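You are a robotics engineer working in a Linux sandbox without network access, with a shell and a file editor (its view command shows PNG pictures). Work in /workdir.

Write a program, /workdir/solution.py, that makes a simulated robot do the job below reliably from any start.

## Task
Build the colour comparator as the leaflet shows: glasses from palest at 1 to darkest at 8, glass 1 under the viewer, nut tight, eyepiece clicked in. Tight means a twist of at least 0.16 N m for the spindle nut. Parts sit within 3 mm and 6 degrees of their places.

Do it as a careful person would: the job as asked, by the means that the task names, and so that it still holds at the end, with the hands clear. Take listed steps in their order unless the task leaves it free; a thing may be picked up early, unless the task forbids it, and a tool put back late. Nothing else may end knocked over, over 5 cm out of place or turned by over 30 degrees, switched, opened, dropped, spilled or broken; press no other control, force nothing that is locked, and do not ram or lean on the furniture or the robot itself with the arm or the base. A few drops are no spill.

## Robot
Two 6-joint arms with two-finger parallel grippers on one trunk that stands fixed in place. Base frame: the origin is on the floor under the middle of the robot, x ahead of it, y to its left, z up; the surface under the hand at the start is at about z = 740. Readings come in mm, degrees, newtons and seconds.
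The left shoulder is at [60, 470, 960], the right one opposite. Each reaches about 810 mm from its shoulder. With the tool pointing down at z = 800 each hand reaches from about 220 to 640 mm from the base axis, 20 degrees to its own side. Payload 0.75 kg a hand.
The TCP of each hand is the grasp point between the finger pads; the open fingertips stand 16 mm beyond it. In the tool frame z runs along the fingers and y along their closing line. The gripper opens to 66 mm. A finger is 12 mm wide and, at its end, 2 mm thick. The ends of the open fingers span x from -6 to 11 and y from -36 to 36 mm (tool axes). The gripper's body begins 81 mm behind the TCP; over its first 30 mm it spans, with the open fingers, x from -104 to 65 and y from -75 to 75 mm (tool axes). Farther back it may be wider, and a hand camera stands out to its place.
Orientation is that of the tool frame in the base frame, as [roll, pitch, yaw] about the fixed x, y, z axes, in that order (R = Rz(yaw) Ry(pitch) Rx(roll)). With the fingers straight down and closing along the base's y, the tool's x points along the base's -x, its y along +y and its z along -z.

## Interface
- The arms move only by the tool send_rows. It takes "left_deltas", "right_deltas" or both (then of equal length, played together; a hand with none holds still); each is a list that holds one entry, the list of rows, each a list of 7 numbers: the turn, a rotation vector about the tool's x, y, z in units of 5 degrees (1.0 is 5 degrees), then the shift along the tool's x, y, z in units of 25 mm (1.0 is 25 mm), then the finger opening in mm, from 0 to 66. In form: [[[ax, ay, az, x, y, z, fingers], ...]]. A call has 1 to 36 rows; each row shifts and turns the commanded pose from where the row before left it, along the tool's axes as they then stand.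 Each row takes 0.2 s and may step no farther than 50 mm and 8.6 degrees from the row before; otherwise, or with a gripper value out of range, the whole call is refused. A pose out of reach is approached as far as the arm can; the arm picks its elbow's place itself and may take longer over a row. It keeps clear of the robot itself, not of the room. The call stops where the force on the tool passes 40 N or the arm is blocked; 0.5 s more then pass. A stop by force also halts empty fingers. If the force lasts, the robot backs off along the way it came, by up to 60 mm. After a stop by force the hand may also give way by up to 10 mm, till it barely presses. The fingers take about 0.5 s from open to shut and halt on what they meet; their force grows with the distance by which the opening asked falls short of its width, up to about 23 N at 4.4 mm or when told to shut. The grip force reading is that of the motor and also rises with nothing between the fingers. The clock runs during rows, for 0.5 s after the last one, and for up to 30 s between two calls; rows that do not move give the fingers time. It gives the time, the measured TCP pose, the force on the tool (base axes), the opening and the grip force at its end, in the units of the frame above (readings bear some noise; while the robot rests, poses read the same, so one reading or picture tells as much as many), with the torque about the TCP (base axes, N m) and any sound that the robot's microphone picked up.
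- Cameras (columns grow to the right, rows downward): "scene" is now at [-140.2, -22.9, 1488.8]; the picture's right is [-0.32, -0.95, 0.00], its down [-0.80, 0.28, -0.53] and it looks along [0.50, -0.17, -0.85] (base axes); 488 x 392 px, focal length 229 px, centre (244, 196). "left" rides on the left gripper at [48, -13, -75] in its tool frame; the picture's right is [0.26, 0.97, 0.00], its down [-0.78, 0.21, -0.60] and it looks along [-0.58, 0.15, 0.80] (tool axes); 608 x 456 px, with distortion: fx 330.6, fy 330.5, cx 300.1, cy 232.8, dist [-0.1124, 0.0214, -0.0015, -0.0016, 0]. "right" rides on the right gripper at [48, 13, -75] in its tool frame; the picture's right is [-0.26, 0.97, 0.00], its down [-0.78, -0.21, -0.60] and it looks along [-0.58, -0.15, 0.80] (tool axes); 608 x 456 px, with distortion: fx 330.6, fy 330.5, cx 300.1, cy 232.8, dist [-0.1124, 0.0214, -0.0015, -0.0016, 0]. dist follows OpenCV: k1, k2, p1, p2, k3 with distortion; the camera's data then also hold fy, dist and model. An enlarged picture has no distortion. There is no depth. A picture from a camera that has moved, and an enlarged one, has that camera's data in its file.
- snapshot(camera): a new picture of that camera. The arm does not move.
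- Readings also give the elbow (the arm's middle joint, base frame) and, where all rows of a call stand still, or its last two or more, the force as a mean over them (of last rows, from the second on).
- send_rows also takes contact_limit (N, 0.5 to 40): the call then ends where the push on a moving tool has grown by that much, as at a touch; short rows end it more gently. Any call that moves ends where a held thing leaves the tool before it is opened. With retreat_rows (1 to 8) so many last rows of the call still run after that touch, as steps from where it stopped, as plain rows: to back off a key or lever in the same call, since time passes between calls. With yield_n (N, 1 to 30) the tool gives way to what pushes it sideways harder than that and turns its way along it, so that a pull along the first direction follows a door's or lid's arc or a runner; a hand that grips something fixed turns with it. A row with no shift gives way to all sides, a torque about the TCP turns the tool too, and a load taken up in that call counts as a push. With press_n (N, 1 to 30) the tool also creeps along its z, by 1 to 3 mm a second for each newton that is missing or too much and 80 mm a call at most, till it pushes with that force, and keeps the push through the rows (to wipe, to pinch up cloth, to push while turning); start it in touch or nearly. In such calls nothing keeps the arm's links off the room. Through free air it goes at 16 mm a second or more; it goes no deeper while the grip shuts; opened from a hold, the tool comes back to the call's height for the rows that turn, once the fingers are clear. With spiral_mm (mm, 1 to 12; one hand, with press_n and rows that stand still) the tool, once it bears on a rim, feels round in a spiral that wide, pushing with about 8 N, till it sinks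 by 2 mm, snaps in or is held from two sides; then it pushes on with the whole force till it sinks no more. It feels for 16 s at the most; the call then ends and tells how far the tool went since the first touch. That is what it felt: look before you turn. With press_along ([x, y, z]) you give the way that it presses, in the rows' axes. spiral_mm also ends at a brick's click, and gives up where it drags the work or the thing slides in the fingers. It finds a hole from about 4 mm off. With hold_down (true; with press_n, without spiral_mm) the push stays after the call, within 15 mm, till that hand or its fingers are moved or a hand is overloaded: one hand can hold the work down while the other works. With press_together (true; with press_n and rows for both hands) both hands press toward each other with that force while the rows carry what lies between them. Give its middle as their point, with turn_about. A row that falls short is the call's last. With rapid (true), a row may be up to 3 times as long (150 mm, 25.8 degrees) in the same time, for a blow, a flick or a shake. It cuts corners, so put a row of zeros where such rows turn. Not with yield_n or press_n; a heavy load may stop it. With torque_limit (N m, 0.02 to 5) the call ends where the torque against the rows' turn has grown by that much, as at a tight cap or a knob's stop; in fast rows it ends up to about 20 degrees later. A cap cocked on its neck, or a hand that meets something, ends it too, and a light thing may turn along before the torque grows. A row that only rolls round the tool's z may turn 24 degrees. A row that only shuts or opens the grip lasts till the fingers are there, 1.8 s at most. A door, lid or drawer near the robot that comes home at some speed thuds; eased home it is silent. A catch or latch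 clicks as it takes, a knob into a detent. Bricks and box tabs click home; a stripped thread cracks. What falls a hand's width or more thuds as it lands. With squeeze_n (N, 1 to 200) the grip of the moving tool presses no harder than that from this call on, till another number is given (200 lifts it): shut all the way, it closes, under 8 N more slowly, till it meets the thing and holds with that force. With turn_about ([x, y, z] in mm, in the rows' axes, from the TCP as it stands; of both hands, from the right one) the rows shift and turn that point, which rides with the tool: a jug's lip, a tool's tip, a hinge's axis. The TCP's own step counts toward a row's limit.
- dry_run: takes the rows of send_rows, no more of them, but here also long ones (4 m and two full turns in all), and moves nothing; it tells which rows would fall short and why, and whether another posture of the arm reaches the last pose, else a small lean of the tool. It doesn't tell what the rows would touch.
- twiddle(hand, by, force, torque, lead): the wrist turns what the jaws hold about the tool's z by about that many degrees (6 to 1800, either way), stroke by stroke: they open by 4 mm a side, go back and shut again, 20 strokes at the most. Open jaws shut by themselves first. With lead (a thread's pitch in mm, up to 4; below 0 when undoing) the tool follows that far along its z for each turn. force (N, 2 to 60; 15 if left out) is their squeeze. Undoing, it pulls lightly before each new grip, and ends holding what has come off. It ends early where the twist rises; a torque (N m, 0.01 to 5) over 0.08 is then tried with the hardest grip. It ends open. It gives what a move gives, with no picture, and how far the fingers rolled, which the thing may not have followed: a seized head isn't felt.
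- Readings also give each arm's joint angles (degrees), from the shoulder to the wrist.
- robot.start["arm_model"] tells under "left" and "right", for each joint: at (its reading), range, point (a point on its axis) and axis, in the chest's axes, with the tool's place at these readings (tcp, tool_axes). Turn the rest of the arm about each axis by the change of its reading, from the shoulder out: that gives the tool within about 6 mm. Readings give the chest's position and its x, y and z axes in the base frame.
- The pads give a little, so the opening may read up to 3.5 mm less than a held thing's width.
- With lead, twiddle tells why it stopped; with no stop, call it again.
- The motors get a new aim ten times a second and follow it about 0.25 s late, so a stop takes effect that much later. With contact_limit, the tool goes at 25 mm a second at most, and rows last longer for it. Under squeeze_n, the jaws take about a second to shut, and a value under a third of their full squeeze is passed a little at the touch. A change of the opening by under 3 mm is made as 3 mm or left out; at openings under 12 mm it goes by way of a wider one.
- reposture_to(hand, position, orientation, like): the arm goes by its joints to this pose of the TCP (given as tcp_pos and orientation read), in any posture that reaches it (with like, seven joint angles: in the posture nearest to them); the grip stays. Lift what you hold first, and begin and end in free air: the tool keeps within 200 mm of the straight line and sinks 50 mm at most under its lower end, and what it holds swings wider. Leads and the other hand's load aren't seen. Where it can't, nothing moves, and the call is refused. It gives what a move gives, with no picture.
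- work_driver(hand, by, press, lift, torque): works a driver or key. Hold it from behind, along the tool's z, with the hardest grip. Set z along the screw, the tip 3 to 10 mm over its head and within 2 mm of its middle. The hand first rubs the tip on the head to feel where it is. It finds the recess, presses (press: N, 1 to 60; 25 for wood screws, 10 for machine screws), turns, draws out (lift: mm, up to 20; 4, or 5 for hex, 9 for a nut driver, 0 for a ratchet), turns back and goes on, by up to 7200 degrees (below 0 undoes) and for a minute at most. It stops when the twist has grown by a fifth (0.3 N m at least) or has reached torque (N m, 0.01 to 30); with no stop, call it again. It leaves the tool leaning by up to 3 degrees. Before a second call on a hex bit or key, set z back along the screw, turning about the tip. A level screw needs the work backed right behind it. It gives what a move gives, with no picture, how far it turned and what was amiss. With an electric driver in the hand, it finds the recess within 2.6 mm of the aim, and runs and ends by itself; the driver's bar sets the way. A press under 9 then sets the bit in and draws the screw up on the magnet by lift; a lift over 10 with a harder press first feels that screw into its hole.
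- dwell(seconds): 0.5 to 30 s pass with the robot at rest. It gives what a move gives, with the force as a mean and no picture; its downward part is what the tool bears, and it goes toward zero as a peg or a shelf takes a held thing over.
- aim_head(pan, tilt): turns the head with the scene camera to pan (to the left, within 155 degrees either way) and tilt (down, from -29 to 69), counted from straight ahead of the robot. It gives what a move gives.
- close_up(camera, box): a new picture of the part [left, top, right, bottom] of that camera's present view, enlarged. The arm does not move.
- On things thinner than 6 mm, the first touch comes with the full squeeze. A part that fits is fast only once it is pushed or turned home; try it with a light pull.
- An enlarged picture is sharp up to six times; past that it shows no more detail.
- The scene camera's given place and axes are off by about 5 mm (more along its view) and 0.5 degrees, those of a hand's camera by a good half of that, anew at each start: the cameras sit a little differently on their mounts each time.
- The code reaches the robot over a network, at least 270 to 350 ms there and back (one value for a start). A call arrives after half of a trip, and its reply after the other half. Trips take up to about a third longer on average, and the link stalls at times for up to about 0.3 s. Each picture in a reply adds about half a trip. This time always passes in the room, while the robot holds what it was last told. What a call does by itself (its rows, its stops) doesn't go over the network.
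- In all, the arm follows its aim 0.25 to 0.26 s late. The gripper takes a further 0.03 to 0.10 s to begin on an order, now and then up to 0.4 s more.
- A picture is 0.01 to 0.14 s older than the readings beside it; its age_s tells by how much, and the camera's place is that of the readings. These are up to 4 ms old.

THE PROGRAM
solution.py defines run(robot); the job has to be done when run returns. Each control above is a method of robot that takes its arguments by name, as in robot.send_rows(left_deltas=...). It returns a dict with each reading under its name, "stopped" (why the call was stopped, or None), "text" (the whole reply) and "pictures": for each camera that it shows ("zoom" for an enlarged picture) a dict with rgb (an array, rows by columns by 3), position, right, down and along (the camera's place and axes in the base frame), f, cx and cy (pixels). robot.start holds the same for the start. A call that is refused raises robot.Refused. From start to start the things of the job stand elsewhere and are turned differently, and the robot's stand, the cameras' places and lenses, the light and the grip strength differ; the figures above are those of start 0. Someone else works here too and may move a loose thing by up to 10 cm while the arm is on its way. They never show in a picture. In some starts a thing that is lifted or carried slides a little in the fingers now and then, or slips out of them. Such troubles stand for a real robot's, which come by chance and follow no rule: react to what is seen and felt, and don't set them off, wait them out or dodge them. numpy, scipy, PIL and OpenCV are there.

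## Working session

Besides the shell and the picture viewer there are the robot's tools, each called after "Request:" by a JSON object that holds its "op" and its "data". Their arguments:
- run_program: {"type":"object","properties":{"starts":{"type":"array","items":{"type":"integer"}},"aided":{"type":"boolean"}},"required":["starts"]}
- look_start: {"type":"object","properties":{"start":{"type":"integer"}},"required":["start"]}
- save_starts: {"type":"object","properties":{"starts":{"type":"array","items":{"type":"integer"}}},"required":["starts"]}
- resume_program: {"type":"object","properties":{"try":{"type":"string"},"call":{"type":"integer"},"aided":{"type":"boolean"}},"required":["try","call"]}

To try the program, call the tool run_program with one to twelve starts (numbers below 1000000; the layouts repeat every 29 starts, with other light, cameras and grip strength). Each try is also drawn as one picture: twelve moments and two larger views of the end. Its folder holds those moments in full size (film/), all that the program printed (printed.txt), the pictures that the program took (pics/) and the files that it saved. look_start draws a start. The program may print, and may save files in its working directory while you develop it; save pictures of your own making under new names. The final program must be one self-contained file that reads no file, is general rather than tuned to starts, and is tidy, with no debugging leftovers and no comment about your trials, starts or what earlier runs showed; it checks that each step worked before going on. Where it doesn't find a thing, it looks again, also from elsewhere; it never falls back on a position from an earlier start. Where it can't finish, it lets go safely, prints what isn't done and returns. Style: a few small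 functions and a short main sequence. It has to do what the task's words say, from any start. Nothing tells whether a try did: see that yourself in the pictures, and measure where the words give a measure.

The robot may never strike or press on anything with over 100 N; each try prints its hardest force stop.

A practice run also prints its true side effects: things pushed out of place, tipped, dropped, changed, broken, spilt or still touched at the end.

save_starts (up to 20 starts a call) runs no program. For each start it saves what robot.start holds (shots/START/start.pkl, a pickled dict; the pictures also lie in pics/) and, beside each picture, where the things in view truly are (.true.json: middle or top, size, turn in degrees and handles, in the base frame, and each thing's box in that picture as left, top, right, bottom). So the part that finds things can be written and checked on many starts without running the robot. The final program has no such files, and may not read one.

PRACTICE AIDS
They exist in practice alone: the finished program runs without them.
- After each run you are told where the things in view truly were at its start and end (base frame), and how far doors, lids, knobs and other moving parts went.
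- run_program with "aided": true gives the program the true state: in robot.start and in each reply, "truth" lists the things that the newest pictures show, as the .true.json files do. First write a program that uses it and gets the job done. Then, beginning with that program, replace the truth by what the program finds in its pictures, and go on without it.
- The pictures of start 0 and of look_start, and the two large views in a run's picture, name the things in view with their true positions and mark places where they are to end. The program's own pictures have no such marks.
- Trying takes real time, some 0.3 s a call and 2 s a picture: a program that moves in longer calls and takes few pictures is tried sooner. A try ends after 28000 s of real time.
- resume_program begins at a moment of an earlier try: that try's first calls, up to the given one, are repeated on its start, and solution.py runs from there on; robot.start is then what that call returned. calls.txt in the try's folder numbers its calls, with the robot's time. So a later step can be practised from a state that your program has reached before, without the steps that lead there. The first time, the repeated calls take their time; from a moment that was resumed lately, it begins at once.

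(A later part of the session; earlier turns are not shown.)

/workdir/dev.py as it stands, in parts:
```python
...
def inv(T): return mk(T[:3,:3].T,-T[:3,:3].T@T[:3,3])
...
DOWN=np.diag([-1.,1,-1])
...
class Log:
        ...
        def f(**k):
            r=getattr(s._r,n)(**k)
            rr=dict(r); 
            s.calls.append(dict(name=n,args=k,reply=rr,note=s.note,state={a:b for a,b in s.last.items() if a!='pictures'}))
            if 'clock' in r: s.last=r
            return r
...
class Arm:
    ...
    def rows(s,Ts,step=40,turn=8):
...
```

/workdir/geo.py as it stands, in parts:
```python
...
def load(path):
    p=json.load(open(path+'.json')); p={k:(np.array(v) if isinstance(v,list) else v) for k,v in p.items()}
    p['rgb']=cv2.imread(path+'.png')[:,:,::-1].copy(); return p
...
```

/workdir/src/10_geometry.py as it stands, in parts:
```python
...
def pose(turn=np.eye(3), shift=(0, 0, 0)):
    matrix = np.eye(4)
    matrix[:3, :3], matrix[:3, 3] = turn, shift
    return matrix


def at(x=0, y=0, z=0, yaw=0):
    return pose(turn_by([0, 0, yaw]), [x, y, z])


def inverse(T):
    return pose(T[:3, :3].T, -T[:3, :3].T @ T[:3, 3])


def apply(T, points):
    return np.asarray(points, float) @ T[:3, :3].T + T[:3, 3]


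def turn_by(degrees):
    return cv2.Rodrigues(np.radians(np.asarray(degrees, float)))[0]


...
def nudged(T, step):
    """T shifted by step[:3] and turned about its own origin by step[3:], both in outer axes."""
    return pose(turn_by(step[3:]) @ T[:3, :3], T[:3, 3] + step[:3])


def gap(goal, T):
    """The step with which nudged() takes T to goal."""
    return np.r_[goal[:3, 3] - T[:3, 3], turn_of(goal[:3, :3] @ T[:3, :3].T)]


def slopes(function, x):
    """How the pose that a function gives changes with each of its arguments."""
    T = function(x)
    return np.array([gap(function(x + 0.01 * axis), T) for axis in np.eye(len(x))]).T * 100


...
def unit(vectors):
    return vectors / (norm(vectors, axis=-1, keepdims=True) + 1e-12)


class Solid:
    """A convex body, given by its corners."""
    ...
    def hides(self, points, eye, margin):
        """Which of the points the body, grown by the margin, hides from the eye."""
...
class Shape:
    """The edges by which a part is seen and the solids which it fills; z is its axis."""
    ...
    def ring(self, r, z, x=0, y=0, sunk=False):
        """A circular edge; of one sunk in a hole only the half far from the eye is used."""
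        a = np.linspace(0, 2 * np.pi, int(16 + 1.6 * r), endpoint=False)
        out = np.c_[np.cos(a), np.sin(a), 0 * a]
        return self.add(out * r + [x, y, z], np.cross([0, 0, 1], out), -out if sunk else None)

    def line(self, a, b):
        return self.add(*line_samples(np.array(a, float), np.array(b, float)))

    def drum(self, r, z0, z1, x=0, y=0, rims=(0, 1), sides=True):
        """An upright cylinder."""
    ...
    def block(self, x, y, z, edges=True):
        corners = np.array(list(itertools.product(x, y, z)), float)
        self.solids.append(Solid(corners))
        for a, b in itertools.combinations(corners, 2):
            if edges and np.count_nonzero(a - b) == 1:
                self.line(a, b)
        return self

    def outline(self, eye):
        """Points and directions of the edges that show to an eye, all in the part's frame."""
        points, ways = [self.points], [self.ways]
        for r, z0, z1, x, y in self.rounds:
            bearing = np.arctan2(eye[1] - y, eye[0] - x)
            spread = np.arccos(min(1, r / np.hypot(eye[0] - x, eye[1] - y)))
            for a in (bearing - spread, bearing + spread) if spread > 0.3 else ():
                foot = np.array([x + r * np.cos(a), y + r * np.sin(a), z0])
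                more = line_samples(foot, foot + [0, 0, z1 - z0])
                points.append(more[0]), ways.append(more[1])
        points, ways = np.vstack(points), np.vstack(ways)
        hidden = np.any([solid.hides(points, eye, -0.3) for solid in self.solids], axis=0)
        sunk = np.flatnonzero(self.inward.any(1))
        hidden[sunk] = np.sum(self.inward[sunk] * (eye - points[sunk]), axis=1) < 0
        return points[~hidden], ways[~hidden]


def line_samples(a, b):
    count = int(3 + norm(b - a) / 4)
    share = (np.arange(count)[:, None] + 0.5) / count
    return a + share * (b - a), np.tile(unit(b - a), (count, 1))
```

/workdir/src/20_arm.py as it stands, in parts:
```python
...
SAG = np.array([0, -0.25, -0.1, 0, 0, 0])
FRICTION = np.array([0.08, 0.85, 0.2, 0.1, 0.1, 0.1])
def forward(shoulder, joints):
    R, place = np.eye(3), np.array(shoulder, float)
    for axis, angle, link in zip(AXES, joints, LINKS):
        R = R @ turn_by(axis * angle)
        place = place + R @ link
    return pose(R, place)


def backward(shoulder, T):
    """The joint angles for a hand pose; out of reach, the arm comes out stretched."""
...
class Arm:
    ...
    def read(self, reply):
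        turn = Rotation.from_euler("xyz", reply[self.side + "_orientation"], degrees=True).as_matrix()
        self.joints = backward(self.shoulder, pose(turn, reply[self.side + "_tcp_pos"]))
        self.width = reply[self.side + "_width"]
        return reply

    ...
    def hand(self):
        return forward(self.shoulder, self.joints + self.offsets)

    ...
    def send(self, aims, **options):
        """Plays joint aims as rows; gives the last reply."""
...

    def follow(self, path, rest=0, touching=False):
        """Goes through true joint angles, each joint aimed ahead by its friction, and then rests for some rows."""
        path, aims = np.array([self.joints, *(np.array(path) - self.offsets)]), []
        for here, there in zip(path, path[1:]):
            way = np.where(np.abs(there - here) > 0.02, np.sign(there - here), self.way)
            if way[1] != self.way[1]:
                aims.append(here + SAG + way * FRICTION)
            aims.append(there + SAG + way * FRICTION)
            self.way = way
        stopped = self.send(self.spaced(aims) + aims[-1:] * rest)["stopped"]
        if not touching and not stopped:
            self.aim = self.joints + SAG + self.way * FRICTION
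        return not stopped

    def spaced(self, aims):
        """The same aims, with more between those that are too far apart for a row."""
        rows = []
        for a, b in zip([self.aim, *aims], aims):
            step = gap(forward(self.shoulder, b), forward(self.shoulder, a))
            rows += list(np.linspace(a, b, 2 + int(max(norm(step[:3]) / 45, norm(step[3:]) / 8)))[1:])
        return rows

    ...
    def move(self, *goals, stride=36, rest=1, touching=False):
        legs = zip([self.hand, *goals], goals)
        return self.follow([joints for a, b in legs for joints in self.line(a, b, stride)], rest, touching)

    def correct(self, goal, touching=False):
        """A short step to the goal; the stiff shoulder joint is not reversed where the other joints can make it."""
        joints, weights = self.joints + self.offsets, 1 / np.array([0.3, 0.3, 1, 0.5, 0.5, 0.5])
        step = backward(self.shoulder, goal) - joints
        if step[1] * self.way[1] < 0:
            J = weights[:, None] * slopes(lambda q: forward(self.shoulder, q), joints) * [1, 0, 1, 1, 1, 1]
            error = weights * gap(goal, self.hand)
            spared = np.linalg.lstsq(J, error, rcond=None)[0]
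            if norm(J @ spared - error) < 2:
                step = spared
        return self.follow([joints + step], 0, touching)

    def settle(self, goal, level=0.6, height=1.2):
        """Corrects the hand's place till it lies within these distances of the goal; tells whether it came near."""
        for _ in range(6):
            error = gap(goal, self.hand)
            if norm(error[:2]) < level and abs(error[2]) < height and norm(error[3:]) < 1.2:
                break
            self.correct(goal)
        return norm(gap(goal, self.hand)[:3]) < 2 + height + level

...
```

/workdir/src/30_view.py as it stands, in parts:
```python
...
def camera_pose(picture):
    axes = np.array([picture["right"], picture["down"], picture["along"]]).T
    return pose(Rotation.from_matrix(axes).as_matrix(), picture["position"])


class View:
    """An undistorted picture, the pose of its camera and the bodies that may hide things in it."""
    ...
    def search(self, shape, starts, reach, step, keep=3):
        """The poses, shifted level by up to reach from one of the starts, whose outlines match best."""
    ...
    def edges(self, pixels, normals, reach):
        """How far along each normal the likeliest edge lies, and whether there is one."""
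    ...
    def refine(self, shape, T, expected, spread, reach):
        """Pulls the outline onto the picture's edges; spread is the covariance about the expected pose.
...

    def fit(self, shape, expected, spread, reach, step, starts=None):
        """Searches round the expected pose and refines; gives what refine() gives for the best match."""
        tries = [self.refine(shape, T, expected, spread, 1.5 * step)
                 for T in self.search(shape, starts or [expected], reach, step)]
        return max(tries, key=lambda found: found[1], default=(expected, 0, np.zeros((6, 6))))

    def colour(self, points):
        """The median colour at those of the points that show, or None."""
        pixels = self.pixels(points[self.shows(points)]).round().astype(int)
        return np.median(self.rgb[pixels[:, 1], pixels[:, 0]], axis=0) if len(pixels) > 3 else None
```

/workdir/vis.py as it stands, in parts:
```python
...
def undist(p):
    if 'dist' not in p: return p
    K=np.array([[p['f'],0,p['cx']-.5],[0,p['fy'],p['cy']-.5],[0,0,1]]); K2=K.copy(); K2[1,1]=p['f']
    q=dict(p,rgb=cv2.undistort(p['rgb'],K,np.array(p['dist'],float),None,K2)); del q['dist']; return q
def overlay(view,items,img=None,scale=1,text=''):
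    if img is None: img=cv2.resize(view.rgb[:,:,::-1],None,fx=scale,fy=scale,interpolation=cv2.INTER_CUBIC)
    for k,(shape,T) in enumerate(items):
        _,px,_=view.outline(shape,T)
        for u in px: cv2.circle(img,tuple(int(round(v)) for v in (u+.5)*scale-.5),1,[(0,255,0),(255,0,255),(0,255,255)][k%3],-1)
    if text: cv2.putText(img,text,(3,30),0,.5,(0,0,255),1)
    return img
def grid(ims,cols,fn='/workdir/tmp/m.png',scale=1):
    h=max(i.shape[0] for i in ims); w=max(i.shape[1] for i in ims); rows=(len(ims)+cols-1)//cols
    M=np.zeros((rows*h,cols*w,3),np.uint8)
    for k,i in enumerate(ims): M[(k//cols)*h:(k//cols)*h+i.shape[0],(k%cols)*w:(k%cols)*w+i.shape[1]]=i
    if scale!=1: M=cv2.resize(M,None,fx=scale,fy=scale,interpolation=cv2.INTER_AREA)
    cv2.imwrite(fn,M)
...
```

```bash
cd /workdir; cat runs/014_start2/out.txt
```

```text
right [36. 23. 84.  0. 73. 36.]
hover  [-0.3  2.  -0.9 -0.   0.1  0.1] [-1  1  1 -1 -1 -1]
low    [-0.4 -1.3  1.9 -0.   0.1  0.1] [-1  1  1 -1 -1 -1]
fix    [-0.3 -1.3 -2.5 -0.2  0.3  0.1] [ 1  1 -1 -1 -1  1]
fix    [ 0.1 -1.  -2.4 -0.2  0.3  0.1] [ 1  1 -1 -1  1  1]
down   [-0.3  0.1  0.9 -0.2  0.3  0.1] [ 1  1  1 -1 -1  1]
down   [ 1.1  0.9  1.2  0.2 -0.4 -0.5] [-1  1  1 -1 -1  1]
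down   [ 0.7  1.2  1.5  0.3 -0.3  0.1] [-1  1  1  1 -1 -1]
up     [-1.  -2.2 -5.6 -0.5  0.4 -0.1] [-1 -1 -1 -1  1  1]
right [ 10.  -9. 127.   0.  62. -80.]
hover  [ 0.9  0.1  4.8  0.8 -0.5  0.4] [-1  1  1  1 -1 -1]
low    [ 1.   0.7  0.1  0.2 -0.1 -0. ] [-1  1  1 -1 -1  1]
fix    [ 0.8 -0.2 -0.4 -0.2 -0.1  0. ] [ 1  1  1 -1  1  1]
fix    [-1.9 -0.4 -0.7 -0.2  0.6 -0. ] [-1  1 -1  1  1 -1]
down   [ 0.9  0.4  1.  -0.   0.  -0.1] [-1  1  1  1 -1 -1]
down   [ 0.   0.3  1.5  0.1 -0.1 -0.1] [-1  1  1  1 -1 -1]
down   [ 0.2 -0.4  0.1  0.1 -0.1  0.1] [-1  1  1 -1 -1 -1]
up     [-0.4 -0.2 -2.4  0.1  0.2  0. ] [ 1 -1 -1 -1  1  1]
right [41. 53. 31.  0. 96. 81.]
hover  [ -0.   -0.7 -14.8  -1.3   1.   -0. ] [ 1 -1  1 -1 -1  1]
low    [ 0.   1.4  0.7 -0.   0.3  0.1] [ 1  1  1  1 -1  1]
fix    [-0.5 -0.9 -3.1 -0.5  0.5  0.1] [-1  1  1 -1  1  1]
fix    [-0.2 -1.8 -3.  -0.7  0.4  0.1] [ 1  1 -1 -1  1  1]
down   [ 0.6  0.5  2.8 -0.1  0.2 -0.3] [ 1  1 -1  1 -1  1]
down   [-0.2  0.8 -1.7  0.1  0.2 -0.2] [ 1  1  1 -1 -1 -1]
down   [ 0.1 -0.   1.  -0.3 -0.  -0. ] [ 1  1  1 -1 -1 -1]
up     [ 0.   0.6  3.6  0.2 -0.3  0.3] [-1 -1 -1  1  1 -1]
right [42. 51. 39. -5. 66. 13.]
hover  [ 1.8  0.3 -2.1 -0.4  0.1  0.1] [-1 -1  1 -1 -1  1]
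low    [ -1.6  -3.2 -11.9  -0.6   0.8  -0.2] [ 1  1  1 -1 -1  1]
fix    [-0.9 -3.1 -4.1 -0.8  0.8 -0. ] [ 1  1 -1 -1  1 -1]
fix    [-0.9 -0.3 -1.3 -0.6  0.3 -0.1] [ 1  1 -1 -1 -1  1]
down   [-0.1  2.7  2.2  0.4  0.  -0. ] [-1  1  1  1 -1 -1]
down   [ 0.8  1.8  5.4  0.2 -0.2  0. ] [-1  1  1 -1 -1 -1]
down   [-0.9 -0.2 -2.2 -0.1  0.1  0.1] [-1  1  1 -1 -1  1]
up     [ 1.4 -0.3  4.1 -0.  -0.4 -0.1] [-1 -1 -1 -1  1 -1]
right [ 27.   9. 105.   0.  66. 127.]
hover  [ 2.4 -2.2  3.9  0.6 -0.3  0.4] [-1  1  1  1 -1  1]
low    [ 0.3 -0.8 -0.8  0.1  0.1 -0.3] [ 1  1  1 -1 -1  1]
fix    [ 0.5 -1.6 -1.2 -0.2  0.1 -0.1] [ 1  1 -1 -1  1 -1]
fix    [-0.7  0.6 -0.5 -0.3  0.2  0.1] [ 1  1 -1  1  1  1]
down   [ 0.7  1.5  1.4 -0.1 -0.1  0.2] [-1  1  1  1 -1 -1]
down   [ 0.5  0.5  0.9  0.2 -0.   0.2] [-1  1  1  1 -1 -1]
down   [ 0.4  0.4  0.3  0.   0.2 -0. ] [ 1  1  1 -1 -1  1]
up     [-0.7 -1.2 -3.1 -0.4  0.1 -0.1] [ 1 -1 -1 -1  1  1]
left [-36.  23.  84.   0.  73. -36.]
hover  [ 3.  -1.6 -0.2 -0.1  0.2  0.1] [ 1  1  1  0 -1  1]
low    [-3.3  1.6  0.8 -0.1  0.2  0. ] [-1  1  1  1 -1 -1]
fix    [-2.6  1.2 -2.5  0.3  0.3 -0.1] [-1  1 -1  1  1 -1]
fix    [-0.  -0.5 -1.2  0.1 -0.1 -0.1] [ 1  1 -1 -1  1  1]
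down   [ 2.2 -0.4  2.1 -0.2 -0.4 -0.1] [ 1  1  1 -1 -1  1]
down   [ 0.3 -0.2  0.7 -0.4 -0.   0.2] [-1  1  1 -1 -1 -1]
down   [-0.3  0.8 -3.2  0.4  0.4  0.2] [-1  1  1  1 -1 -1]
up     [-0.5  0.2 -3.1  0.3  0.3 -0.1] [-1 -1 -1 -1  1  1]
left [-10.  -9. 127.   0.  62.  80.]
hover  [ 1.7 -1.5  3.3 -0.7 -0.8  0. ] [ 1  1  1 -1 -1  1]
low    [ 1.   1.4 -0.2  0.1  0.2  0. ] [-1  1  1  1 -1 -1]
fix    [-1.4  0.4 -2.   0.2  0.5  0. ] [-1  1  1 -1  1 -1]
fix    [-0.3  0.3 -1.1  0.2  0.5  0. ] [ 1  1 -1 -1  1  1]
down   [ 0.8 -0.6  1.4 -0.4  0.2 -0. ] [ 1  1  1 -1 -1  1]
down   [ 0.5 -0.   1.9 -0.1 -0.4 -0.1] [-1  1  1  1 -1 -1]
down   [-0.6  0.8 -0.8  0.5 -0.  -0.1] [-1  1  1  1 -1 -1]
up     [-1.1 -0.4 -1.6 -0.2  0.2  0.4] [ 1 -1 -1 -1  1  1]
left [-41.  53.  31.   0.  96. -81.]
hover  [  1.1   1.2 -12.6   1.4   0.8  -0.2] [-1 -1  1  1 -1 -1]
low    [-1.5  0.2  2.9 -0.1  0.2  0.1] [-1  1  1 -1 -1 -1]
fix    [-0.9 -0.1  0.2 -0.2 -0.1 -0.2] [-1  1 -1  1 -1  1]
fix    [ 1.5 -0.1  3.  -0.1 -0.5  0.1] [ 1  1 -1  1  1 -1]
down   [ 0.5 -0.8 -1.4 -0.1  0.1  0.1] [ 1  1  1 -1 -1  1]
down   [-0.5  0.6 -2.9  0.3  0.5  0.2] [ 1  1  1  1 -1  1]
down   [-0.4  0.8 -0.3  0.4  0.2 -0.1] [-1  1  1  1 -1  1]
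up     [-0.9 -0.5 -3.5  0.4  0.3 -0.3] [-1 -1 -1 -1  1 -1]
left [-42.  51.  39.   5.  66. -13.]
hover  [ 1.6  1.4 -4.6  0.1  0.3 -0. ] [ 1 -1  1  1 -1 -1]
low    [ 1.3  0.5 10.4 -0.4 -0.6  0. ] [-1  1  1  1 -1 -1]
fix    [-0.7 -0.8  1.2 -0.1 -0.  -0. ] [-1  1  1 -1 -1 -1]
fix    [-0.6 -0.1 -1.1  0.1 -0.  -0.1] [ 1  1 -1  1  1  1]
down   [-0.   0.1 -0.7  0.2 -0.  -0. ] [ 1  1 -1 -1 -1  1]
down   [-0.7  0.8 -2.8  0.2  0.2  0. ] [ 1  1  1 -1 -1  1]
down   [-0.3  0.1 -0.3 -0.3  0.4  0.1] [ 1  1  1 -1 -1  1]
up     [ 1.6  0.5 -0.8  0.3 -0.4  0. ] [-1 -1 -1  1  1  1]
left [ -27.    9.  105.    0.   66. -127.]
hover  [ 0.9 -0.2 10.8 -1.1 -1.1  0.1] [ 1  1  1 -1 -1 -1]
low    [ 1.  -1.  -2.5 -0.   0.1  0. ] [-1  1  1  1 -1 -1]
fix    [-0.8  0.1 -2.1  0.3  0.7  0. ] [ 1  1 -1  1  1 -1]
fix    [ 0.5  0.4 -0.3  0.4  0.8  0.1] [ 1  1 -1  1  1 -1]
down   [ 1.6 -0.3  1.   0.2  0.4  0.1] [-1  1  1  1 -1 -1]
down   [-1.2  0.9 -1.9  0.1  0.3 -0.2] [-1  1  1  1 -1  1]
down   [ 0.7  0.1  1.  -0.1 -0.2 -0.3] [-1  1  1  1 -1 -1]
up     [-1.1  0.1 -2.   0.1  0.3  0.1] [-1 -1 -1 -1  1 -1]
```

```bash
cd /workdir; cat > solution.py <<'E'
import sys; sys.path.insert(0,'/workdir')
from vis import *
def run(robot):
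    out=open('out.txt','w')
    a=Arm(robot,'right'); T=pose(DOWN,[400,-260,1010]); a.move(at(-20,-20,20)@T,T,rest=2)
    d=unit(np.array([.0,.8,-.6]))
    def series(name,s,n=9,rows=1,mode='rows',**k):
        P=[a.hand[:3,3]]; t0=robot.dwell(seconds=.5)['clock']; C=forward(a.shoulder,a.aim)
        for i in range(n):
            if mode=='rows':
                r=a.send([backward(a.shoulder,at(*d*s*(i+(j+1)/rows))@C) for j in range(rows)],**k)
            else:
                G=at(*d*s*(i+1))@C
                r=a.read(robot.reposture_to(hand='right',position=G[:3,3].tolist(),orientation=Rotation.from_matrix(G[:3,:3]).as_euler('xyz',degrees=True).tolist())); a.aim=backward(a.shoulder,G)
            P.append(a.hand[:3,3])
        E=np.array(P[1:])-np.arange(1,n+1)[:,None]*d*s-C[:3,3]
        print('%-14s'%name,'mean',E[2:].mean(0),'sd',E[2:].std(0),'dsd',np.diff(E[1:],axis=0).std(0),'%.1f s'%((r['clock']-t0)/n),file=out,flush=True)
    series('.3',.3); series('1',1); series('1/5',1,rows=5); series('2',2); series('2 cl',2,contact_limit=30); series('2/8',2,rows=8)
    series('2 yield',2,yield_n=25); series('2 rapid',2,rapid=True); series('2 torque',2,torque_limit=3)
    series('2 repost',2,mode='re'); series('5',5)
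E
```

```text
(no output)
```

Request:
{"op": "run_program", "data": {"starts": [2]}}

```text
start 2: the program ran to its end; ended at 142 s after 111 calls; force stops 0; side effects: none; picture: runs/015_start2/film.png
truly, at the start (base frame, mm): comparator base middle [539.0, -58.0, 792.0], turned -180.0 degrees; daylight filter middle [364.0, -286.0, 746.0], turned -45.0 degrees; colour wheel middle [649.0, 115.0, 750.0], turned -167.0 degrees; white glass standard middle [533.0, 70.0, 747.0], turned -178.0 degrees; cream glass standard middle [385.0, 157.0, 747.0], turned 167.0 degrees; yellow glass standard middle [291.0, 126.0, 747.0], turned -86.0 degrees; gold glass standard middle [519.0, 253.0, 747.0], turned -133.0 degrees; orange glass standard middle [391.0, 48.0, 747.0], turned 93.0 degrees; red glass standard middle [470.0, 77.0, 747.0], turned -161.0 degrees; brown glass standard middle [511.0, 151.0, 747.0], turned 169.0 degrees; black glass standard middle [403.0, 218.0, 747.0], turned 113.0 degrees; wheel cover middle [559.0, -377.0, 748.0], turned 169.0 degrees; sample cell middle [486.0, -206.0, 777.0], turned 146.0 degrees; light shield middle [436.0, -283.0, 775.0], turned 131.0 degrees; prism viewer middle [334.0, -381.0, 753.0], turned -23.0 degrees; spindle nut middle [336.0, -203.0, 748.0], turned -147.0 degrees
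truly, at the end (base frame, mm): comparator base middle [539.0, -58.0, 792.0], turned -180.0 degrees; daylight filter middle [364.0, -286.0, 746.0], turned -45.0 degrees; colour wheel middle [649.0, 115.0, 750.0], turned -167.0 degrees; white glass standard middle [533.0, 70.0, 747.0], turned -178.0 degrees; cream glass standard middle [385.0, 157.0, 747.0], turned 167.0 degrees; yellow glass standard middle [291.0, 126.0, 747.0], turned -86.0 degrees; gold glass standard middle [519.0, 253.0, 747.0], turned -133.0 degrees; orange glass standard middle [391.0, 48.0, 747.0], turned 93.0 degrees; red glass standard middle [470.0, 77.0, 747.0], turned -161.0 degrees; brown glass standard middle [511.0, 151.0, 747.0], turned 169.0 degrees; black glass standard middle [403.0, 218.0, 747.0], turned 113.0 degrees; wheel cover middle [559.0, -377.0, 748.0], turned 169.0 degrees; sample cell middle [486.0, -206.0, 777.0], turned 146.0 degrees; light shield middle [436.0, -283.0, 775.0], turned 131.0 degrees; prism viewer middle [334.0, -381.0, 753.0], turned -23.0 degrees; spindle nut middle [336.0, -203.0, 748.0], turned -147.0 degrees
```

```bash
cd /workdir; cat runs/015_start2/out.txt
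```

```text
.3             mean [ 0.21 -1.02  2.77] sd [0.3  0.35 0.07] dsd [0.22 0.15 0.09] 1.0 s
1              mean [-0.17 -2.61  2.91] sd [0.36 0.46 0.51] dsd [0.38 0.55 0.45] 1.1 s
1/5            mean [-0.43 -1.21  1.77] sd [0.38 0.5  0.43] dsd [0.43 0.67 0.56] 1.9 s
2              mean [-0.87 -0.8   2.1 ] sd [0.6  0.56 0.69] dsd [0.4  0.34 0.43] 1.1 s
2 cl           mean [-0.83 -0.77  2.01] sd [0.23 0.34 0.53] dsd [0.39 0.46 0.61] 1.1 s
2/8            mean [ 0.01 -0.7   3.97] sd [0.4  0.28 1.22] dsd [0.7  0.46 0.94] 2.4 s
2 yield        mean [ 0.3  -1.44  5.8 ] sd [0.24 0.22 0.45] dsd [0.22 0.45 0.86] 1.1 s
2 rapid        mean [ 0.18 -1.74  5.81] sd [0.2  0.42 0.16] dsd [0.31 0.55 0.32] 1.0 s
2 torque       mean [ 0.11 -1.23  5.86] sd [0.36 0.49 0.56] dsd [0.56 0.63 0.49] 1.0 s
2 repost       mean [-2.12 -3.74 -4.82] sd [0.52 0.55 0.71] dsd [0.6  0.33 0.57] 1.1 s
5              mean [-2.76 -4.61 -5.86] sd [0.56 0.35 0.67] dsd [0.71 0.42 0.56] 1.1 s
```

```bash
cd /workdir; cat > src/15_parts.py <<'E'


# ---------------------------------------------------------------- the parts, in millimetres from the middle of their foot

TABLE = 740
CUPS = [at(yaw=-45 * k) @ at(42, 0, 4.85) for k in range(8)]


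def base_shape():
    shape = Shape().block((-105, 105), (-66, 66), (0, 34))
    shape.drum(12, 34, 44, -40, rims=[1]).drum(4, 44, 87, -40, rims=[]).ring(2.8, 88, -40)
    shape.drum(4, 34, 102.5, 88, rims=[]).ring(2.5, 104, 88)
    return shape.ring(16.2, 34, 2).ring(17.2, 34, 52)


def wheel_shape():
    shape = Shape().drum(58, 0, 4, rims=[1], sides=False).drum(12, 4, 19, rims=[1]).ring(4.4, 19)
    for cup in CUPS:
        shape.drum(13.55, 4, 10.6, *cup[:2, 3], rims=[1], sides=False).ring(7.5, 4.85, *cup[:2, 3], sunk=True)
    return shape


class Part:
    """A part and where it is; it is gripped with the fingertips at the height grip, where it is 2 * radius wide."""

    def __init__(self, name, shape, radius, grip, lean=20):
        self.name, self.shape, self.radius, self.grip, self.lean = name, shape, radius, grip, lean
        self.height = max(solid.corners[:, 2].max() for solid in shape.solids)
        self.span = max(norm(solid.corners[:, :2], axis=1).max() for solid in shape.solids)
        self.pose = None


def make_parts():
    parts = [Part("base", base_shape(), 12, 35.5),
             Part("filter", Shape().drum(15, 0, 13), 15, 5.5),
             Part("wheel", wheel_shape(), 12, 7),
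             Part("cover", Shape().drum(56, 0, 2, rims=[1], sides=False).drum(12, 2, 16, rims=[1]), 12, 5),
             Part("nut", Shape().drum(14, 0, 15).ring(4.5, 15), 14, 3),
             Part("cell", Shape().drum(15, 0, 65).drum(16.5, 65, 75), 16.5, 64),
             Part("shield", Shape().drum(20.5, 0, 70).ring(17.5, 70), 20.5, 52),
             Part("viewer", Shape().block((-55.5, 55.5), (-26, 26), (0, 26)).ring(11.5, 26, -6.5), 26, 8),
             Part("eyepiece", Shape().drum(11, 0, 10).drum(13.5, 10, 33).drum(15, 33, 41), 13.5, 20)]
    parts += [Part(name, Shape().drum(10, 0, 14), 10, 5.5)
              for name in ("white", "cream", "yellow", "gold", "orange", "red", "brown", "black")]
    return {part.name: part for part in parts}


def finger_solids(opening):
    """The two fingers in the tool frame."""
    sections = [(16, -2.2, 7.8, 0, 1.5), (-25, -15.1, 16.7, 3.2, 18.5), (-43, -21, 30, 4.5, 22), (-60, -25, 30, 5, 23)]
    return [Solid([(x, side * (opening / 2 + y), z) for z, *edges in sections[a:b] for x in edges[:2] for y in edges[2:]])
            for side in (1, -1) for a, b in ((0, 2), (1, 4))]


def fingertip_shape(opening):
    shape = Shape()
    for side in (1, -1):
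        corners = np.array([(-12, 2.4, -15), (-2.2, 0, 16), (7.8, 0, 16), (7.8, 1.45, 16), (14.5, 14.4, -15)])
        corners = (corners + [0, opening / 2, 0]) * [1, side, 1]
        shape.line(*corners[:2]).line(*corners[1:3]).line(*corners[3:])
    return shape
E
python - <<'E'
s=open('/workdir/src/10_geometry.py').read()
s=s.replace("""        hidden = np.any([solid.hides(points, eye, -0.3) for solid in self.solids], axis=0)
""","""        hidden = np.zeros(len(points), bool)
        for solid in self.solids:
            hidden |= solid.hides(points, eye, -0.3)
""")
s=s.replace("count = int(3 + norm(b - a) / 4)","count = int(5 + norm(b - a) / 4)")
open('/workdir/src/10_geometry.py','w').write(s)
s=open('/workdir/src/30_view.py').read()
a=s.index("    def fit("); b=s.index("    def colour(")
s=s[:a]+'''    def fit(self, shape, expected, spread):
        """Searches round the expected pose, as far as the spread allows; gives what refine() gives for the best match."""
        deviation = np.sqrt(np.diag(spread))
        reach = 1.5 + 3 * deviation[:2].max()
        step = np.clip(reach / 7, 0.8, 3)
        blur = deviation[2:] * np.r_[0.5, np.radians(norm(shape.points, axis=1).mean()) * np.array([0.7, 0.7, 1.5])]
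        draws = np.random.default_rng(0).multivariate_normal(np.zeros(6), spread, min(80, int(np.prod(1 + 2 * blur / step))))
        starts = [expected] + [nudged(expected, draw * [0, 0, 1, 1, 1, 1]) for draw in draws[1:]]
        tries = [self.refine(shape, T, expected, spread, 1.5 * step)
                 for T in self.search(shape, starts, reach, step, 3 + len(starts) // 12)]
        return max(tries, key=lambda found: found[1], default=(expected, 0, np.zeros((6, 6))))

'''+s[b:]
open('/workdir/src/30_view.py','w').write(s)
E
cat > src/40_eye.py <<'E'


# ---------------------------------------------------------------- the hands' cameras

def variances(*deviations):
    return np.diag(np.square(np.hstack(deviations), dtype=float))


class Eye:
    """A hand's camera, with a Kalman filter over the joints' errors, the camera's mount and the part last seen."""

    def __init__(self, robot, arm):
        self.robot, self.arm = robot, arm
        self.lens = robot.start["pictures"][arm.side]
        self.mount = self.given_mount = inverse(arm.hand) @ camera_pose(self.lens)
        self.restart()

    def restart(self):
        """Forgets all; of the joints' errors it is only known that they shift the fingertips little."""
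        arm = self.arm
        arm.offsets, self.mount, self.target, self.joints = np.zeros(6), self.given_mount, None, arm.joints
        usual = backward(arm.shoulder, pose(DOWN, [400, 0.4 * arm.shoulder[1], 880]))
        shift = slopes(lambda q: forward(arm.shoulder, q), usual)[:3] / 5
        self.spread = variances(np.ones(6), [3.5] * 3, [0.35] * 3, np.ones(6))
        self.spread[:6, :6] = np.linalg.inv(np.linalg.inv(variances(1.5, 1.5, 1.5, 3, 2, 3.5)) + shift.T @ shift)

    def box_round(self, points):
        """The part of the picture that holds these points."""
        local = apply(inverse(self.arm.hand @ self.mount), points)
        rays = np.clip(local[:, :2] / np.maximum(local[:, 2:], 10), -1.2, 1.2)
        rays *= 1 + self.lens["dist"][0] * np.sum(rays ** 2, axis=1, keepdims=True)
        size = np.array(self.lens["rgb"].shape[1::-1])
        pixels = np.clip(self.lens["f"] * rays + [self.lens["cx"], self.lens["cy"]], 0, size)
        half = size / 2 * np.clip((np.ptp(pixels, axis=0) / size).max(), 0.2, 1)
        middle = np.clip((pixels.min(0) + pixels.max(0)) / 2, half, size - half)
        return np.r_[middle - half, middle + half].round().astype(int).tolist()

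    def view(self, points, screens=()):
        """A close-up of these points, with the fingers and the given bodies as things that may hide them."""
        arm = self.arm
        picture = self.robot.close_up(camera=arm.side, box=self.box_round(points))["pictures"]["zoom"]
        arm.joints = backward(arm.shoulder, camera_pose(picture) @ inverse(self.given_mount))
        fingers = [(solid, arm.hand) for solid in finger_solids(arm.width)]
        return View(picture, arm.hand @ self.mount, fingers + list(screens))

    def find_fingertips(self):
        """Learns from the open fingers how the camera sits on the hand."""
        shape = fingertip_shape(self.arm.width)
        view = self.view(apply(self.arm.hand, 1.4 * shape.points))
        view.camera, view.screens = self.mount, []
        T, share, information = view.fit(shape, np.eye(4), self.spread[6:12, 6:12])
        if share > 0.75:
            self.mount = inverse(T) @ self.mount
            self.spread[6:12, 6:12] = np.linalg.inv(np.linalg.inv(self.spread[6:12, 6:12]) + information)
            self.spread[6:9, 6:9] += variances([0.3] * 3)
        return share > 0.75

    def attend(self, part, doubt):
        """Takes the part as the filter's target, whose pose is known with the covariance doubt."""
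        self.target = part
        self.spread[12:], self.spread[:, 12:] = 0, 0
        self.spread[12:, 12:] = doubt

    def observe(self, view, least=0.6):
        """Fits the target in the view and, if enough of its outline is found, corrects the filter."""
        arm, part = self.arm, self.target
        self.spread[:6, :6] += variances(np.abs(arm.joints - self.joints) * [0.002, 0.005, 0.005, 0.003, 0.003, 0.001])
        self.joints = arm.joints

        def seeming(change):
            camera = forward(arm.shoulder, arm.joints + arm.offsets + change[:6]) @ nudged(np.eye(4), change[6:12])
            return view.camera @ inverse(camera @ self.mount) @ nudged(part.pose, change[12:])

        H = slopes(seeming, np.zeros(18))
        ray = (part.pose - view.camera)[:3, 3] * (0.002 + 0.1 / part.span)
        spread = H @ self.spread @ H.T + variances([0.2] * 3, [0.1 + 10 / part.span] * 3)
        spread[:3, :3] += np.outer(ray, ray)
        T, share, information = view.fit(part.shape, part.pose, spread)
        if share < least:
            return False
        gain = self.spread @ H.T @ np.linalg.inv(spread)
        change = gain @ gap(T, part.pose)
        self.spread -= gain @ (spread - np.linalg.inv(np.linalg.inv(spread) + information)) @ gain.T
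        arm.offsets = arm.offsets + change[:6]
        self.mount = nudged(np.eye(4), change[6:12]) @ self.mount
        part.pose = nudged(part.pose, change[12:])
        view.camera = arm.hand @ self.mount
        return True
E
cat >> vis.py <<'E'
NAMES={'comparator base':'base','daylight filter':'filter','colour wheel':'wheel','wheel cover':'cover','sample cell':'cell','light shield':'shield','prism viewer':'viewer','spindle nut':'nut','eyepiece':'eyepiece'}
def short(n): return NAMES.get(n, n.split()[0] if 'glass' in n else None)
def true_pose(t,part):
    if abs(t['tilt'])>45: return at(*t['centre'],t['yaw'])@pose(turn_by([0,t['tilt'],0]))@at(z=-part.height/2)
    return at(*t['centre'][:2],t['foot_top_z'][0],t['yaw'])
def trace_fits(folder='.',save=True,log=print):
    """logs every View.fit and saves an overlay"""
    orig=View.fit; n=[0]
    def fit(self,shape,expected,spread):
        import time; t=time.process_time(); T,share,I=orig(self,shape,expected,spread); n[0]+=1
        log('  fit%03d share %.2f n %d'%(n[0],share,len(self.outline(shape,T)[0])),'inn',gap(T,expected).round(1),'sd',np.sqrt(np.diag(spread)).round(1),'%.1fs'%(time.process_time()-t))
        if save: cv2.imwrite(f'{folder}/fit{n[0]:03d}.jpg',overlay(self,[(shape,T)],text='%d %.2f'%(n[0],share)))
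        return T,share,I
    View.fit=fit
E
cat > tmp/a.py <<'E'
from vis import *
import dev
# offline replay of the calibration views through the filter
class Fake:
    def __init__(s,st): s.start=st
    def close_up(s,**k): return dict(pictures=dict(zoom=s.p))
orig=View.fit; last={}
def fit(self,shape,e,sp):
    r=orig(self,shape,e,sp); last.update(share=r[1],inn=gap(r[0],e),sd=np.sqrt(np.diag(sp)),T=r[0],v=self,shape=shape); return r
View.fit=fit; ims=[]
import time
for s in range(12):
    D=pickle.load(open(f'runs/008_start{s}/log.pkl','rb')); R=Fake(D['start']); parts=make_parts(); base=parts['base']
    B=true_pose([t for t in D['start']['truth'] if t['name']=='comparator base'][0],base)
    for h in ('left','right'):
        a=Arm(R,h); e=Eye(R,a); base.pose=at(4,-5,0)@B; e.attend(base,variances(8,8,.5,.1,.1,1.5)); first=True; o=[]; t0=time.time()
        for c in D['calls']:
            if c['name']!='snapshot' or c['args']['camera']!=h or c['note']!='view': continue
            R.p=undist(c['reply']['pictures'][h]); a.read(c['state'])
            if first: e.find_fingertips(); first=False; o.append('tips %.2f %s'%(last['share'],gap(e.mount,e.given_mount)[:3].round(1)))
            ok=e.observe(e.view(apply(base.pose,base.shape.points))); o.append('%.2f(%.1f,%.1f)'%(last['share'],norm(last['inn'][:3]),norm(last['inn'][3:])))
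            if last['share']<.7: ims.append(overlay(last['v'],[(base.shape,last['T'])],text=f'{s}{h} %.2f'%last['share']))
        print(s,h[0],*o,a.offsets.round(1),gap(base.pose,B)[[0,1,5]].round(1),'%.1fs'%(time.time()-t0))
if ims: grid(ims[:9],3)
E
python - < tmp/a.py
```

```text
0 l tips 0.98 [-3.1  0.3  3.4] 0.85(13.4,4.6) 0.80(1.3,0.1) 0.86(0.2,0.1) 0.84(0.6,0.1) 0.91(0.3,0.2) 0.78(0.3,0.1) 0.72(0.8,0.1) [-0.7  0.4 -0.4  2.3  1.3  2. ] [-2.8  0.5  0.3] 1.3s
0 r tips 1.00 [ 3.4  0.6 -2.8] 0.80(14.2,7.3) 0.79(1.6,0.2) 0.71(2.6,0.5) 0.83(1.2,0.1) 0.81(1.7,0.1) 0.87(1.1,0.1) 0.84(0.8,0.2) [ 0.9 -0.2  0.6 -3.2 -1.9 -4.5] [ 3.5 -1.7  0.2] 1.1s
1 l tips 1.00 [0.2 0.8 0.8] 0.84(8.2,4.3) 0.80(2.0,0.3) 0.84(0.5,0.1) 0.79(0.6,0.1) 0.83(1.6,0.3) 0.86(0.4,0.1) 0.87(0.3,0.1) [-0.6  0.1  0.1  2.   0.3  2.5] [-2.   0.9 -0.1] 1.1s
1 r tips 1.00 [ 2.3 -0.1  1.7] 0.77(3.0,2.6) 0.83(0.8,0.1) 0.81(0.5,0.1) 0.87(1.0,0.3) 0.67(1.2,0.1) 0.72(0.8,0.1) 0.84(0.2,0.1) [-0.6 -0.1  0.1  1.3 -0.9  1.6] [ 4.8  0.5 -0.2] 1.1s
2 l tips 0.97 [ 0.5  0.6 -1.3] 0.88(11.6,2.9) 0.76(1.0,0.2) 0.82(0.8,0.2) 0.80(0.9,0.1) 0.77(0.4,0.2) 0.81(0.9,0.2) 0.75(1.1,0.1) [ 0.8 -0.1 -0.1 -2.5  0.5 -1.1] [-0.4 -1.8  0.4] 1.2s
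2 r tips 0.98 [-1.4 -3.2 -3.5] 0.77(10.2,0.8) 0.72(1.4,0.0) 0.66(4.0,0.6) 0.65(0.8,0.4) 0.78(1.4,0.2) 0.86(2.3,0.2) 0.70(0.9,0.2) [-0.4 -0.2  0.8  0.5 -1.  -0.7] [ 1.1 -0.9  0.3] 1.3s
3 l tips 0.95 [-0.6 -0.2  1.7] 0.82(23.8,3.4) 0.70(1.2,0.3) 0.75(0.8,0.0) 0.85(0.3,0.1) 0.83(0.7,0.2) 0.74(0.9,0.3) 0.83(0.5,0.2) [ 1.2 -0.3  0.5 -3.5 -1.   1.2] [ 1.9 -3.1  0.2] 1.4s
3 r tips 0.98 [ 0.8 -2.3  3.2] 0.74(14.4,4.1) 0.81(3.1,0.9) 0.82(3.3,0.7) 0.81(2.0,0.2) 0.80(0.4,0.2) 0.75(0.4,0.1) 0.71(0.5,0.2) [ 0.2  0.1  0.1 -1.4  1.  -3.1] [-1.2 -3.2  0. ] 1.2s
4 l tips 0.95 [-2.  -0.9 -5. ] 0.83(12.1,2.8) 0.86(2.1,0.3) 0.83(0.7,0.1) 0.82(2.0,0.1) 0.86(1.2,0.2) 0.73(1.6,0.1) 0.77(0.5,0.1) [ 0.8  0.  -0.4 -2.4  0.1  0.4] [ 1.8 -2.1 -0.3] 1.2s
4 r tips 0.97 [-2.6 -1.2  1.3] 0.81(5.5,5.4) 0.81(2.0,0.5) 0.85(1.0,0.2) 0.85(0.8,0.3) 0.83(0.6,0.1) 0.79(1.1,0.2) 0.80(0.2,0.2) [-0.5  0.1 -0.   0.9  0.4 -5.4] [ 0.2 -1.6 -0.4] 1.2s
5 l tips 0.97 [-5.3  2.7 -0.4] 0.79(11.5,2.4) 0.80(1.0,0.2) 0.85(1.5,0.1) 0.88(0.4,0.2) 0.87(0.4,0.2) 0.89(0.5,0.1) 0.79(0.9,0.2) [-0.6  0.5 -0.3  1.3 -1.1  0.9] [ 2.5 -0.9 -0.3] 1.1s
5 r tips 1.00 [-2.5  0.4  3.8] 0.82(18.1,5.2) 0.86(2.4,0.3) 0.89(1.2,0.2) 0.86(0.6,0.1) 0.86(0.9,0.1) 0.78(1.1,0.1) 0.79(0.4,0.0) [ 1.4  0.2 -0.1 -4.4 -0.5  4.7] [ 2.3 -4.2 -0. ] 0.9s
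6 l tips 1.00 [2.1 1.3 0.6] 0.86(8.7,5.4) 0.86(0.9,0.1) 0.85(0.7,0.2) 0.75(2.5,0.5) 0.73(0.2,0.1) 0.73(0.5,0.1) 0.72(0.5,0.1) [ 1.2  0.3 -0.6 -3.5  1.1 -2.8] [ 0.2 -3.8  0. ] 1.0s
6 r tips 1.00 [ 2.5 -1.4 -2.6] 0.84(9.9,1.4) 0.76(1.1,0.2) 0.81(1.6,0.2) 0.80(2.0,0.2) 0.83(0.6,0.4) 0.83(1.1,0.1) 0.71(1.2,0.2) [-0.3  0.1 -0.1  0.   0.5 -1.6] [ 0.5 -0.8 -0.1] 1.0s
7 l tips 0.98 [ 4.6 -0.3 -1. ] 0.93(21.6,4.1) 0.88(1.0,0.3) 0.87(0.6,0.2) 0.87(0.4,0.1) 0.84(0.7,0.1) 0.78(0.7,0.1) 0.90(0.5,0.2) [-0.9  0.3 -0.4  3.3  2.2 -1.7] [-4.7  1.6  0.3] 1.0s
7 r tips 0.97 [ 1.   5.1 -6.2] 0.90(7.4,1.0) 0.81(2.3,0.1) 0.75(0.7,0.1) 0.83(1.7,0.2) 0.83(1.1,0.2) 0.86(1.3,0.4) 0.70(1.3,0.4) [-0.5 -0.3  0.8  0.8 -0.8 -0.1] [ 1.  -1.4  0.1] 1.0s
8 l tips 0.98 [-2.1  0.2  1.3] 0.89(5.3,2.4) 0.86(1.6,0.2) [ 0.2  0.1 -0.5 -0.1  1.6  1.5] [-2.  -0.4  0.2] 0.6s
8 r tips 0.98 [2.1 0.5 1.6] 0.80(9.2,3.3) 0.80(1.1,0.2) 0.81(1.6,0.1) 0.75(1.2,0.2) 0.71(0.6,0.2) 0.84(0.5,0.2) 0.84(0.7,0.2) [-0.3  0.2 -0.3  0.2 -0.2  2.9] [ 3.3 -0.4  0.2] 1.0s
9 l tips 0.89 [ 0.9  1.9 -2.3] 0.89(7.2,3.7) 0.90(0.6,0.1) 0.79(1.3,0.2) 0.84(1.1,0.2) 0.86(0.3,0.1) 0.70(0.7,0.1) 0.72(0.2,0.1) [-1.   0.2 -0.   2.7 -0.5  0.3] [-0.1 -0.  -0.1] 1.0s
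9 r tips 0.95 [-2.8  0.7  0.7] 0.77(9.0,2.4) 0.81(2.0,0.2) 0.74(2.2,0.4) 0.72(0.8,0.2) 0.74(0.7,0.3) 0.78(0.4,0.2) 0.74(0.1,0.2) [-0.7 -0.2  0.6  1.3 -0.3  1.1] [ 1.4 -1.4 -0.1] 1.0s
10 l tips 0.98 [-1.8 -4.1  2.7] 0.89(8.8,2.5) 0.88(3.3,0.6) 0.84(1.0,0.1) 0.85(0.5,0.1) 0.74(0.6,0.1) 0.76(0.3,0.1) 0.94(0.4,0.2) [-0.1  0.3 -0.5  0.9  2.   0.1] [-2.7  1.1 -0.1] 0.9s
10 r tips 1.00 [-1.5 -2.4  1.5] 0.83(6.3,4.2) 0.83(1.9,0.5) 0.82(0.6,0.4) 0.85(0.6,0.2) 0.82(0.3,0.2) 0.86(1.0,0.1) 0.82(0.5,0.2) [-1.6 -0.1  0.   3.6  1.2  1.2] [-0.9  0.9 -0.4] 0.9s
11 l tips 0.98 [-2.5  2.3  1. ] 0.84(10.1,1.7) 0.85(0.8,0.3) 0.80(0.8,0.1) 0.89(0.6,0.1) 0.82(0.7,0.1) 0.84(0.7,0.1) 0.85(0.6,0.1) [-0.4 -0.   0.3  0.8 -1.2  0. ] [ 1.8 -0.7  0.3] 0.9s
11 r tips 0.98 [ 2.3 -1.1  2.4] 0.81(10.4,2.5) 0.81(1.5,0.1) 0.72(2.3,0.6) 0.73(0.6,0.3) 0.79(1.0,0.2) 0.87(1.1,0.2) 0.75(0.4,0.2) [-0.9 -0.2  0.2  1.4  1.5  0.4] [-1.9 -2.4  0.2] 1.0s
```

```bash
cd /workdir; python - <<'E'
s=open('src/20_arm.py').read()
a=s.index("    def follow("); b=s.index("    def spaced(")
s=s[:a]+'''    def follow(self, path, rest=0, touching=False):
        """Goes through true joint angles, each joint aimed ahead by its friction, and then rests for some rows."""
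        path, aims = np.array([self.joints, *(np.array(path) - self.offsets)]), []
        idle = np.ptp(path, axis=0) < [1e-6, 0.3, -1, -1, -1, -1]
        for here, there in zip(path, path[1:]):
            way = np.where(np.abs(there - here) > 0.02, np.sign(there - here), self.way) * ~idle
            if way[1] != self.way[1]:
                aims.append(here + SAG + way * FRICTION)
            aims.append(there + SAG + way * FRICTION)
            self.way = way
        stopped = self.send(self.spaced(aims) + aims[-1:] * rest)["stopped"]
        if not touching and not stopped:
            self.aim = self.joints + SAG + self.way * FRICTION
        return not stopped

'''+s[b:]
a=s.index("    def correct("); b=s.index("    def settle(")
s=s[:a]+'''    def correct(self, goal, touching=False):
        """A short step to the goal. The two coarse joints at the shoulder rest, if that tilts the hand only a little."""
        joints, weights = self.joints + self.offsets, np.array([10, 10, 10, 1, 1, 1])
        J = weights[:, None] * slopes(lambda q: forward(self.shoulder, q), joints)
        error = weights * gap(goal, self.hand)
        for moving in ([0, 0, 1, 1, 1, 1], [1, 0, 1, 1, 1, 1], [0, 1, 1, 1, 1, 1], [1] * 6):
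            step = np.linalg.lstsq(J * moving, error, rcond=None)[0]
            if norm(J @ step - error) < 1.2:
                break
        return self.follow([joints + step], 0, touching)

'''+s[b:]
open('src/20_arm.py','w').write(s)
E
cat > solution.py <<'E'
import sys; sys.path.insert(0,'/workdir')
from vis import *
def run(robot):
    rng=np.random.default_rng(3); out=open('out.txt','w'); L=[]
    for side in ('right','left'):
        a=Arm(robot,side); sg=1 if side=='left' else -1
        for x,y,lean,yaw in [(430,200,0,0),(330,420,0,90),(470,100,0,-40),(560,50,25,30),(400,300,0,-100)]:
            T=pose(turn_by([0,0,-sg*yaw])@turn_by([0,-lean,0])@DOWN,[x,sg*y,925])
            def show(n,G): print('%-6s'%n,gap(a.hand,G).round(1),a.way.astype(int),file=out,flush=True)
            print(side,backward(a.shoulder,T).round(),file=out)
            a.move(at(z=20)@T,T,rest=2); show('hover',T)
            G=at(*rng.normal(size=2)*4,-35)@T
            a.move(at(z=25)@G,G,stride=12); show('low',G)
            for i in range(3):
                a.correct(G); show('fix',G)
            for i in range(3):
                G=at(z=-3)@G; a.correct(G); show('down',G)
            G=at(z=8)@G; a.correct(G); show('up',G)
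            a.move(T)
        a.move(pose(DOWN,[330,sg*470,1000]))
E
```

```text
(no output)
```

Request:
{"op": "run_program", "data": {"starts": [2]}}

```text
start 2: the program ran to its end; ended at 176 s after 103 calls; force stops 0; side effects: none; picture: runs/016_start2/film.png
truly, at the start (base frame, mm): comparator base middle [539.0, -58.0, 792.0], turned -180.0 degrees; daylight filter middle [364.0, -286.0, 746.0], turned -45.0 degrees; colour wheel middle [649.0, 115.0, 750.0], turned -167.0 degrees; white glass standard middle [533.0, 70.0, 747.0], turned -178.0 degrees; cream glass standard middle [385.0, 157.0, 747.0], turned 167.0 degrees; yellow glass standard middle [291.0, 126.0, 747.0], turned -86.0 degrees; gold glass standard middle [519.0, 253.0, 747.0], turned -133.0 degrees; orange glass standard middle [391.0, 48.0, 747.0], turned 93.0 degrees; red glass standard middle [470.0, 77.0, 747.0], turned -161.0 degrees; brown glass standard middle [511.0, 151.0, 747.0], turned 169.0 degrees; black glass standard middle [403.0, 218.0, 747.0], turned 113.0 degrees; wheel cover middle [559.0, -377.0, 748.0], turned 169.0 degrees; sample cell middle [486.0, -206.0, 777.0], turned 146.0 degrees; light shield middle [436.0, -283.0, 775.0], turned 131.0 degrees; prism viewer middle [334.0, -381.0, 753.0], turned -23.0 degrees; spindle nut middle [336.0, -203.0, 748.0], turned -147.0 degrees
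truly, at the end (base frame, mm): comparator base middle [539.0, -58.0, 792.0], turned -180.0 degrees; daylight filter middle [364.0, -286.0, 746.0], turned -45.0 degrees; colour wheel middle [649.0, 115.0, 750.0], turned -167.0 degrees; white glass standard middle [533.0, 70.0, 747.0], turned -178.0 degrees; cream glass standard middle [385.0, 157.0, 747.0], turned 167.0 degrees; yellow glass standard middle [291.0, 126.0, 747.0], turned -86.0 degrees; gold glass standard middle [519.0, 253.0, 747.0], turned -133.0 degrees; orange glass standard middle [391.0, 48.0, 747.0], turned 93.0 degrees; red glass standard middle [470.0, 77.0, 747.0], turned -161.0 degrees; brown glass standard middle [511.0, 151.0, 747.0], turned 169.0 degrees; black glass standard middle [403.0, 218.0, 747.0], turned 113.0 degrees; wheel cover middle [559.0, -377.0, 748.0], turned 169.0 degrees; sample cell middle [486.0, -206.0, 777.0], turned 146.0 degrees; light shield middle [436.0, -283.0, 775.0], turned 131.0 degrees; prism viewer middle [334.0, -381.0, 753.0], turned -23.0 degrees; spindle nut middle [336.0, -203.0, 748.0], turned -147.0 degrees
```

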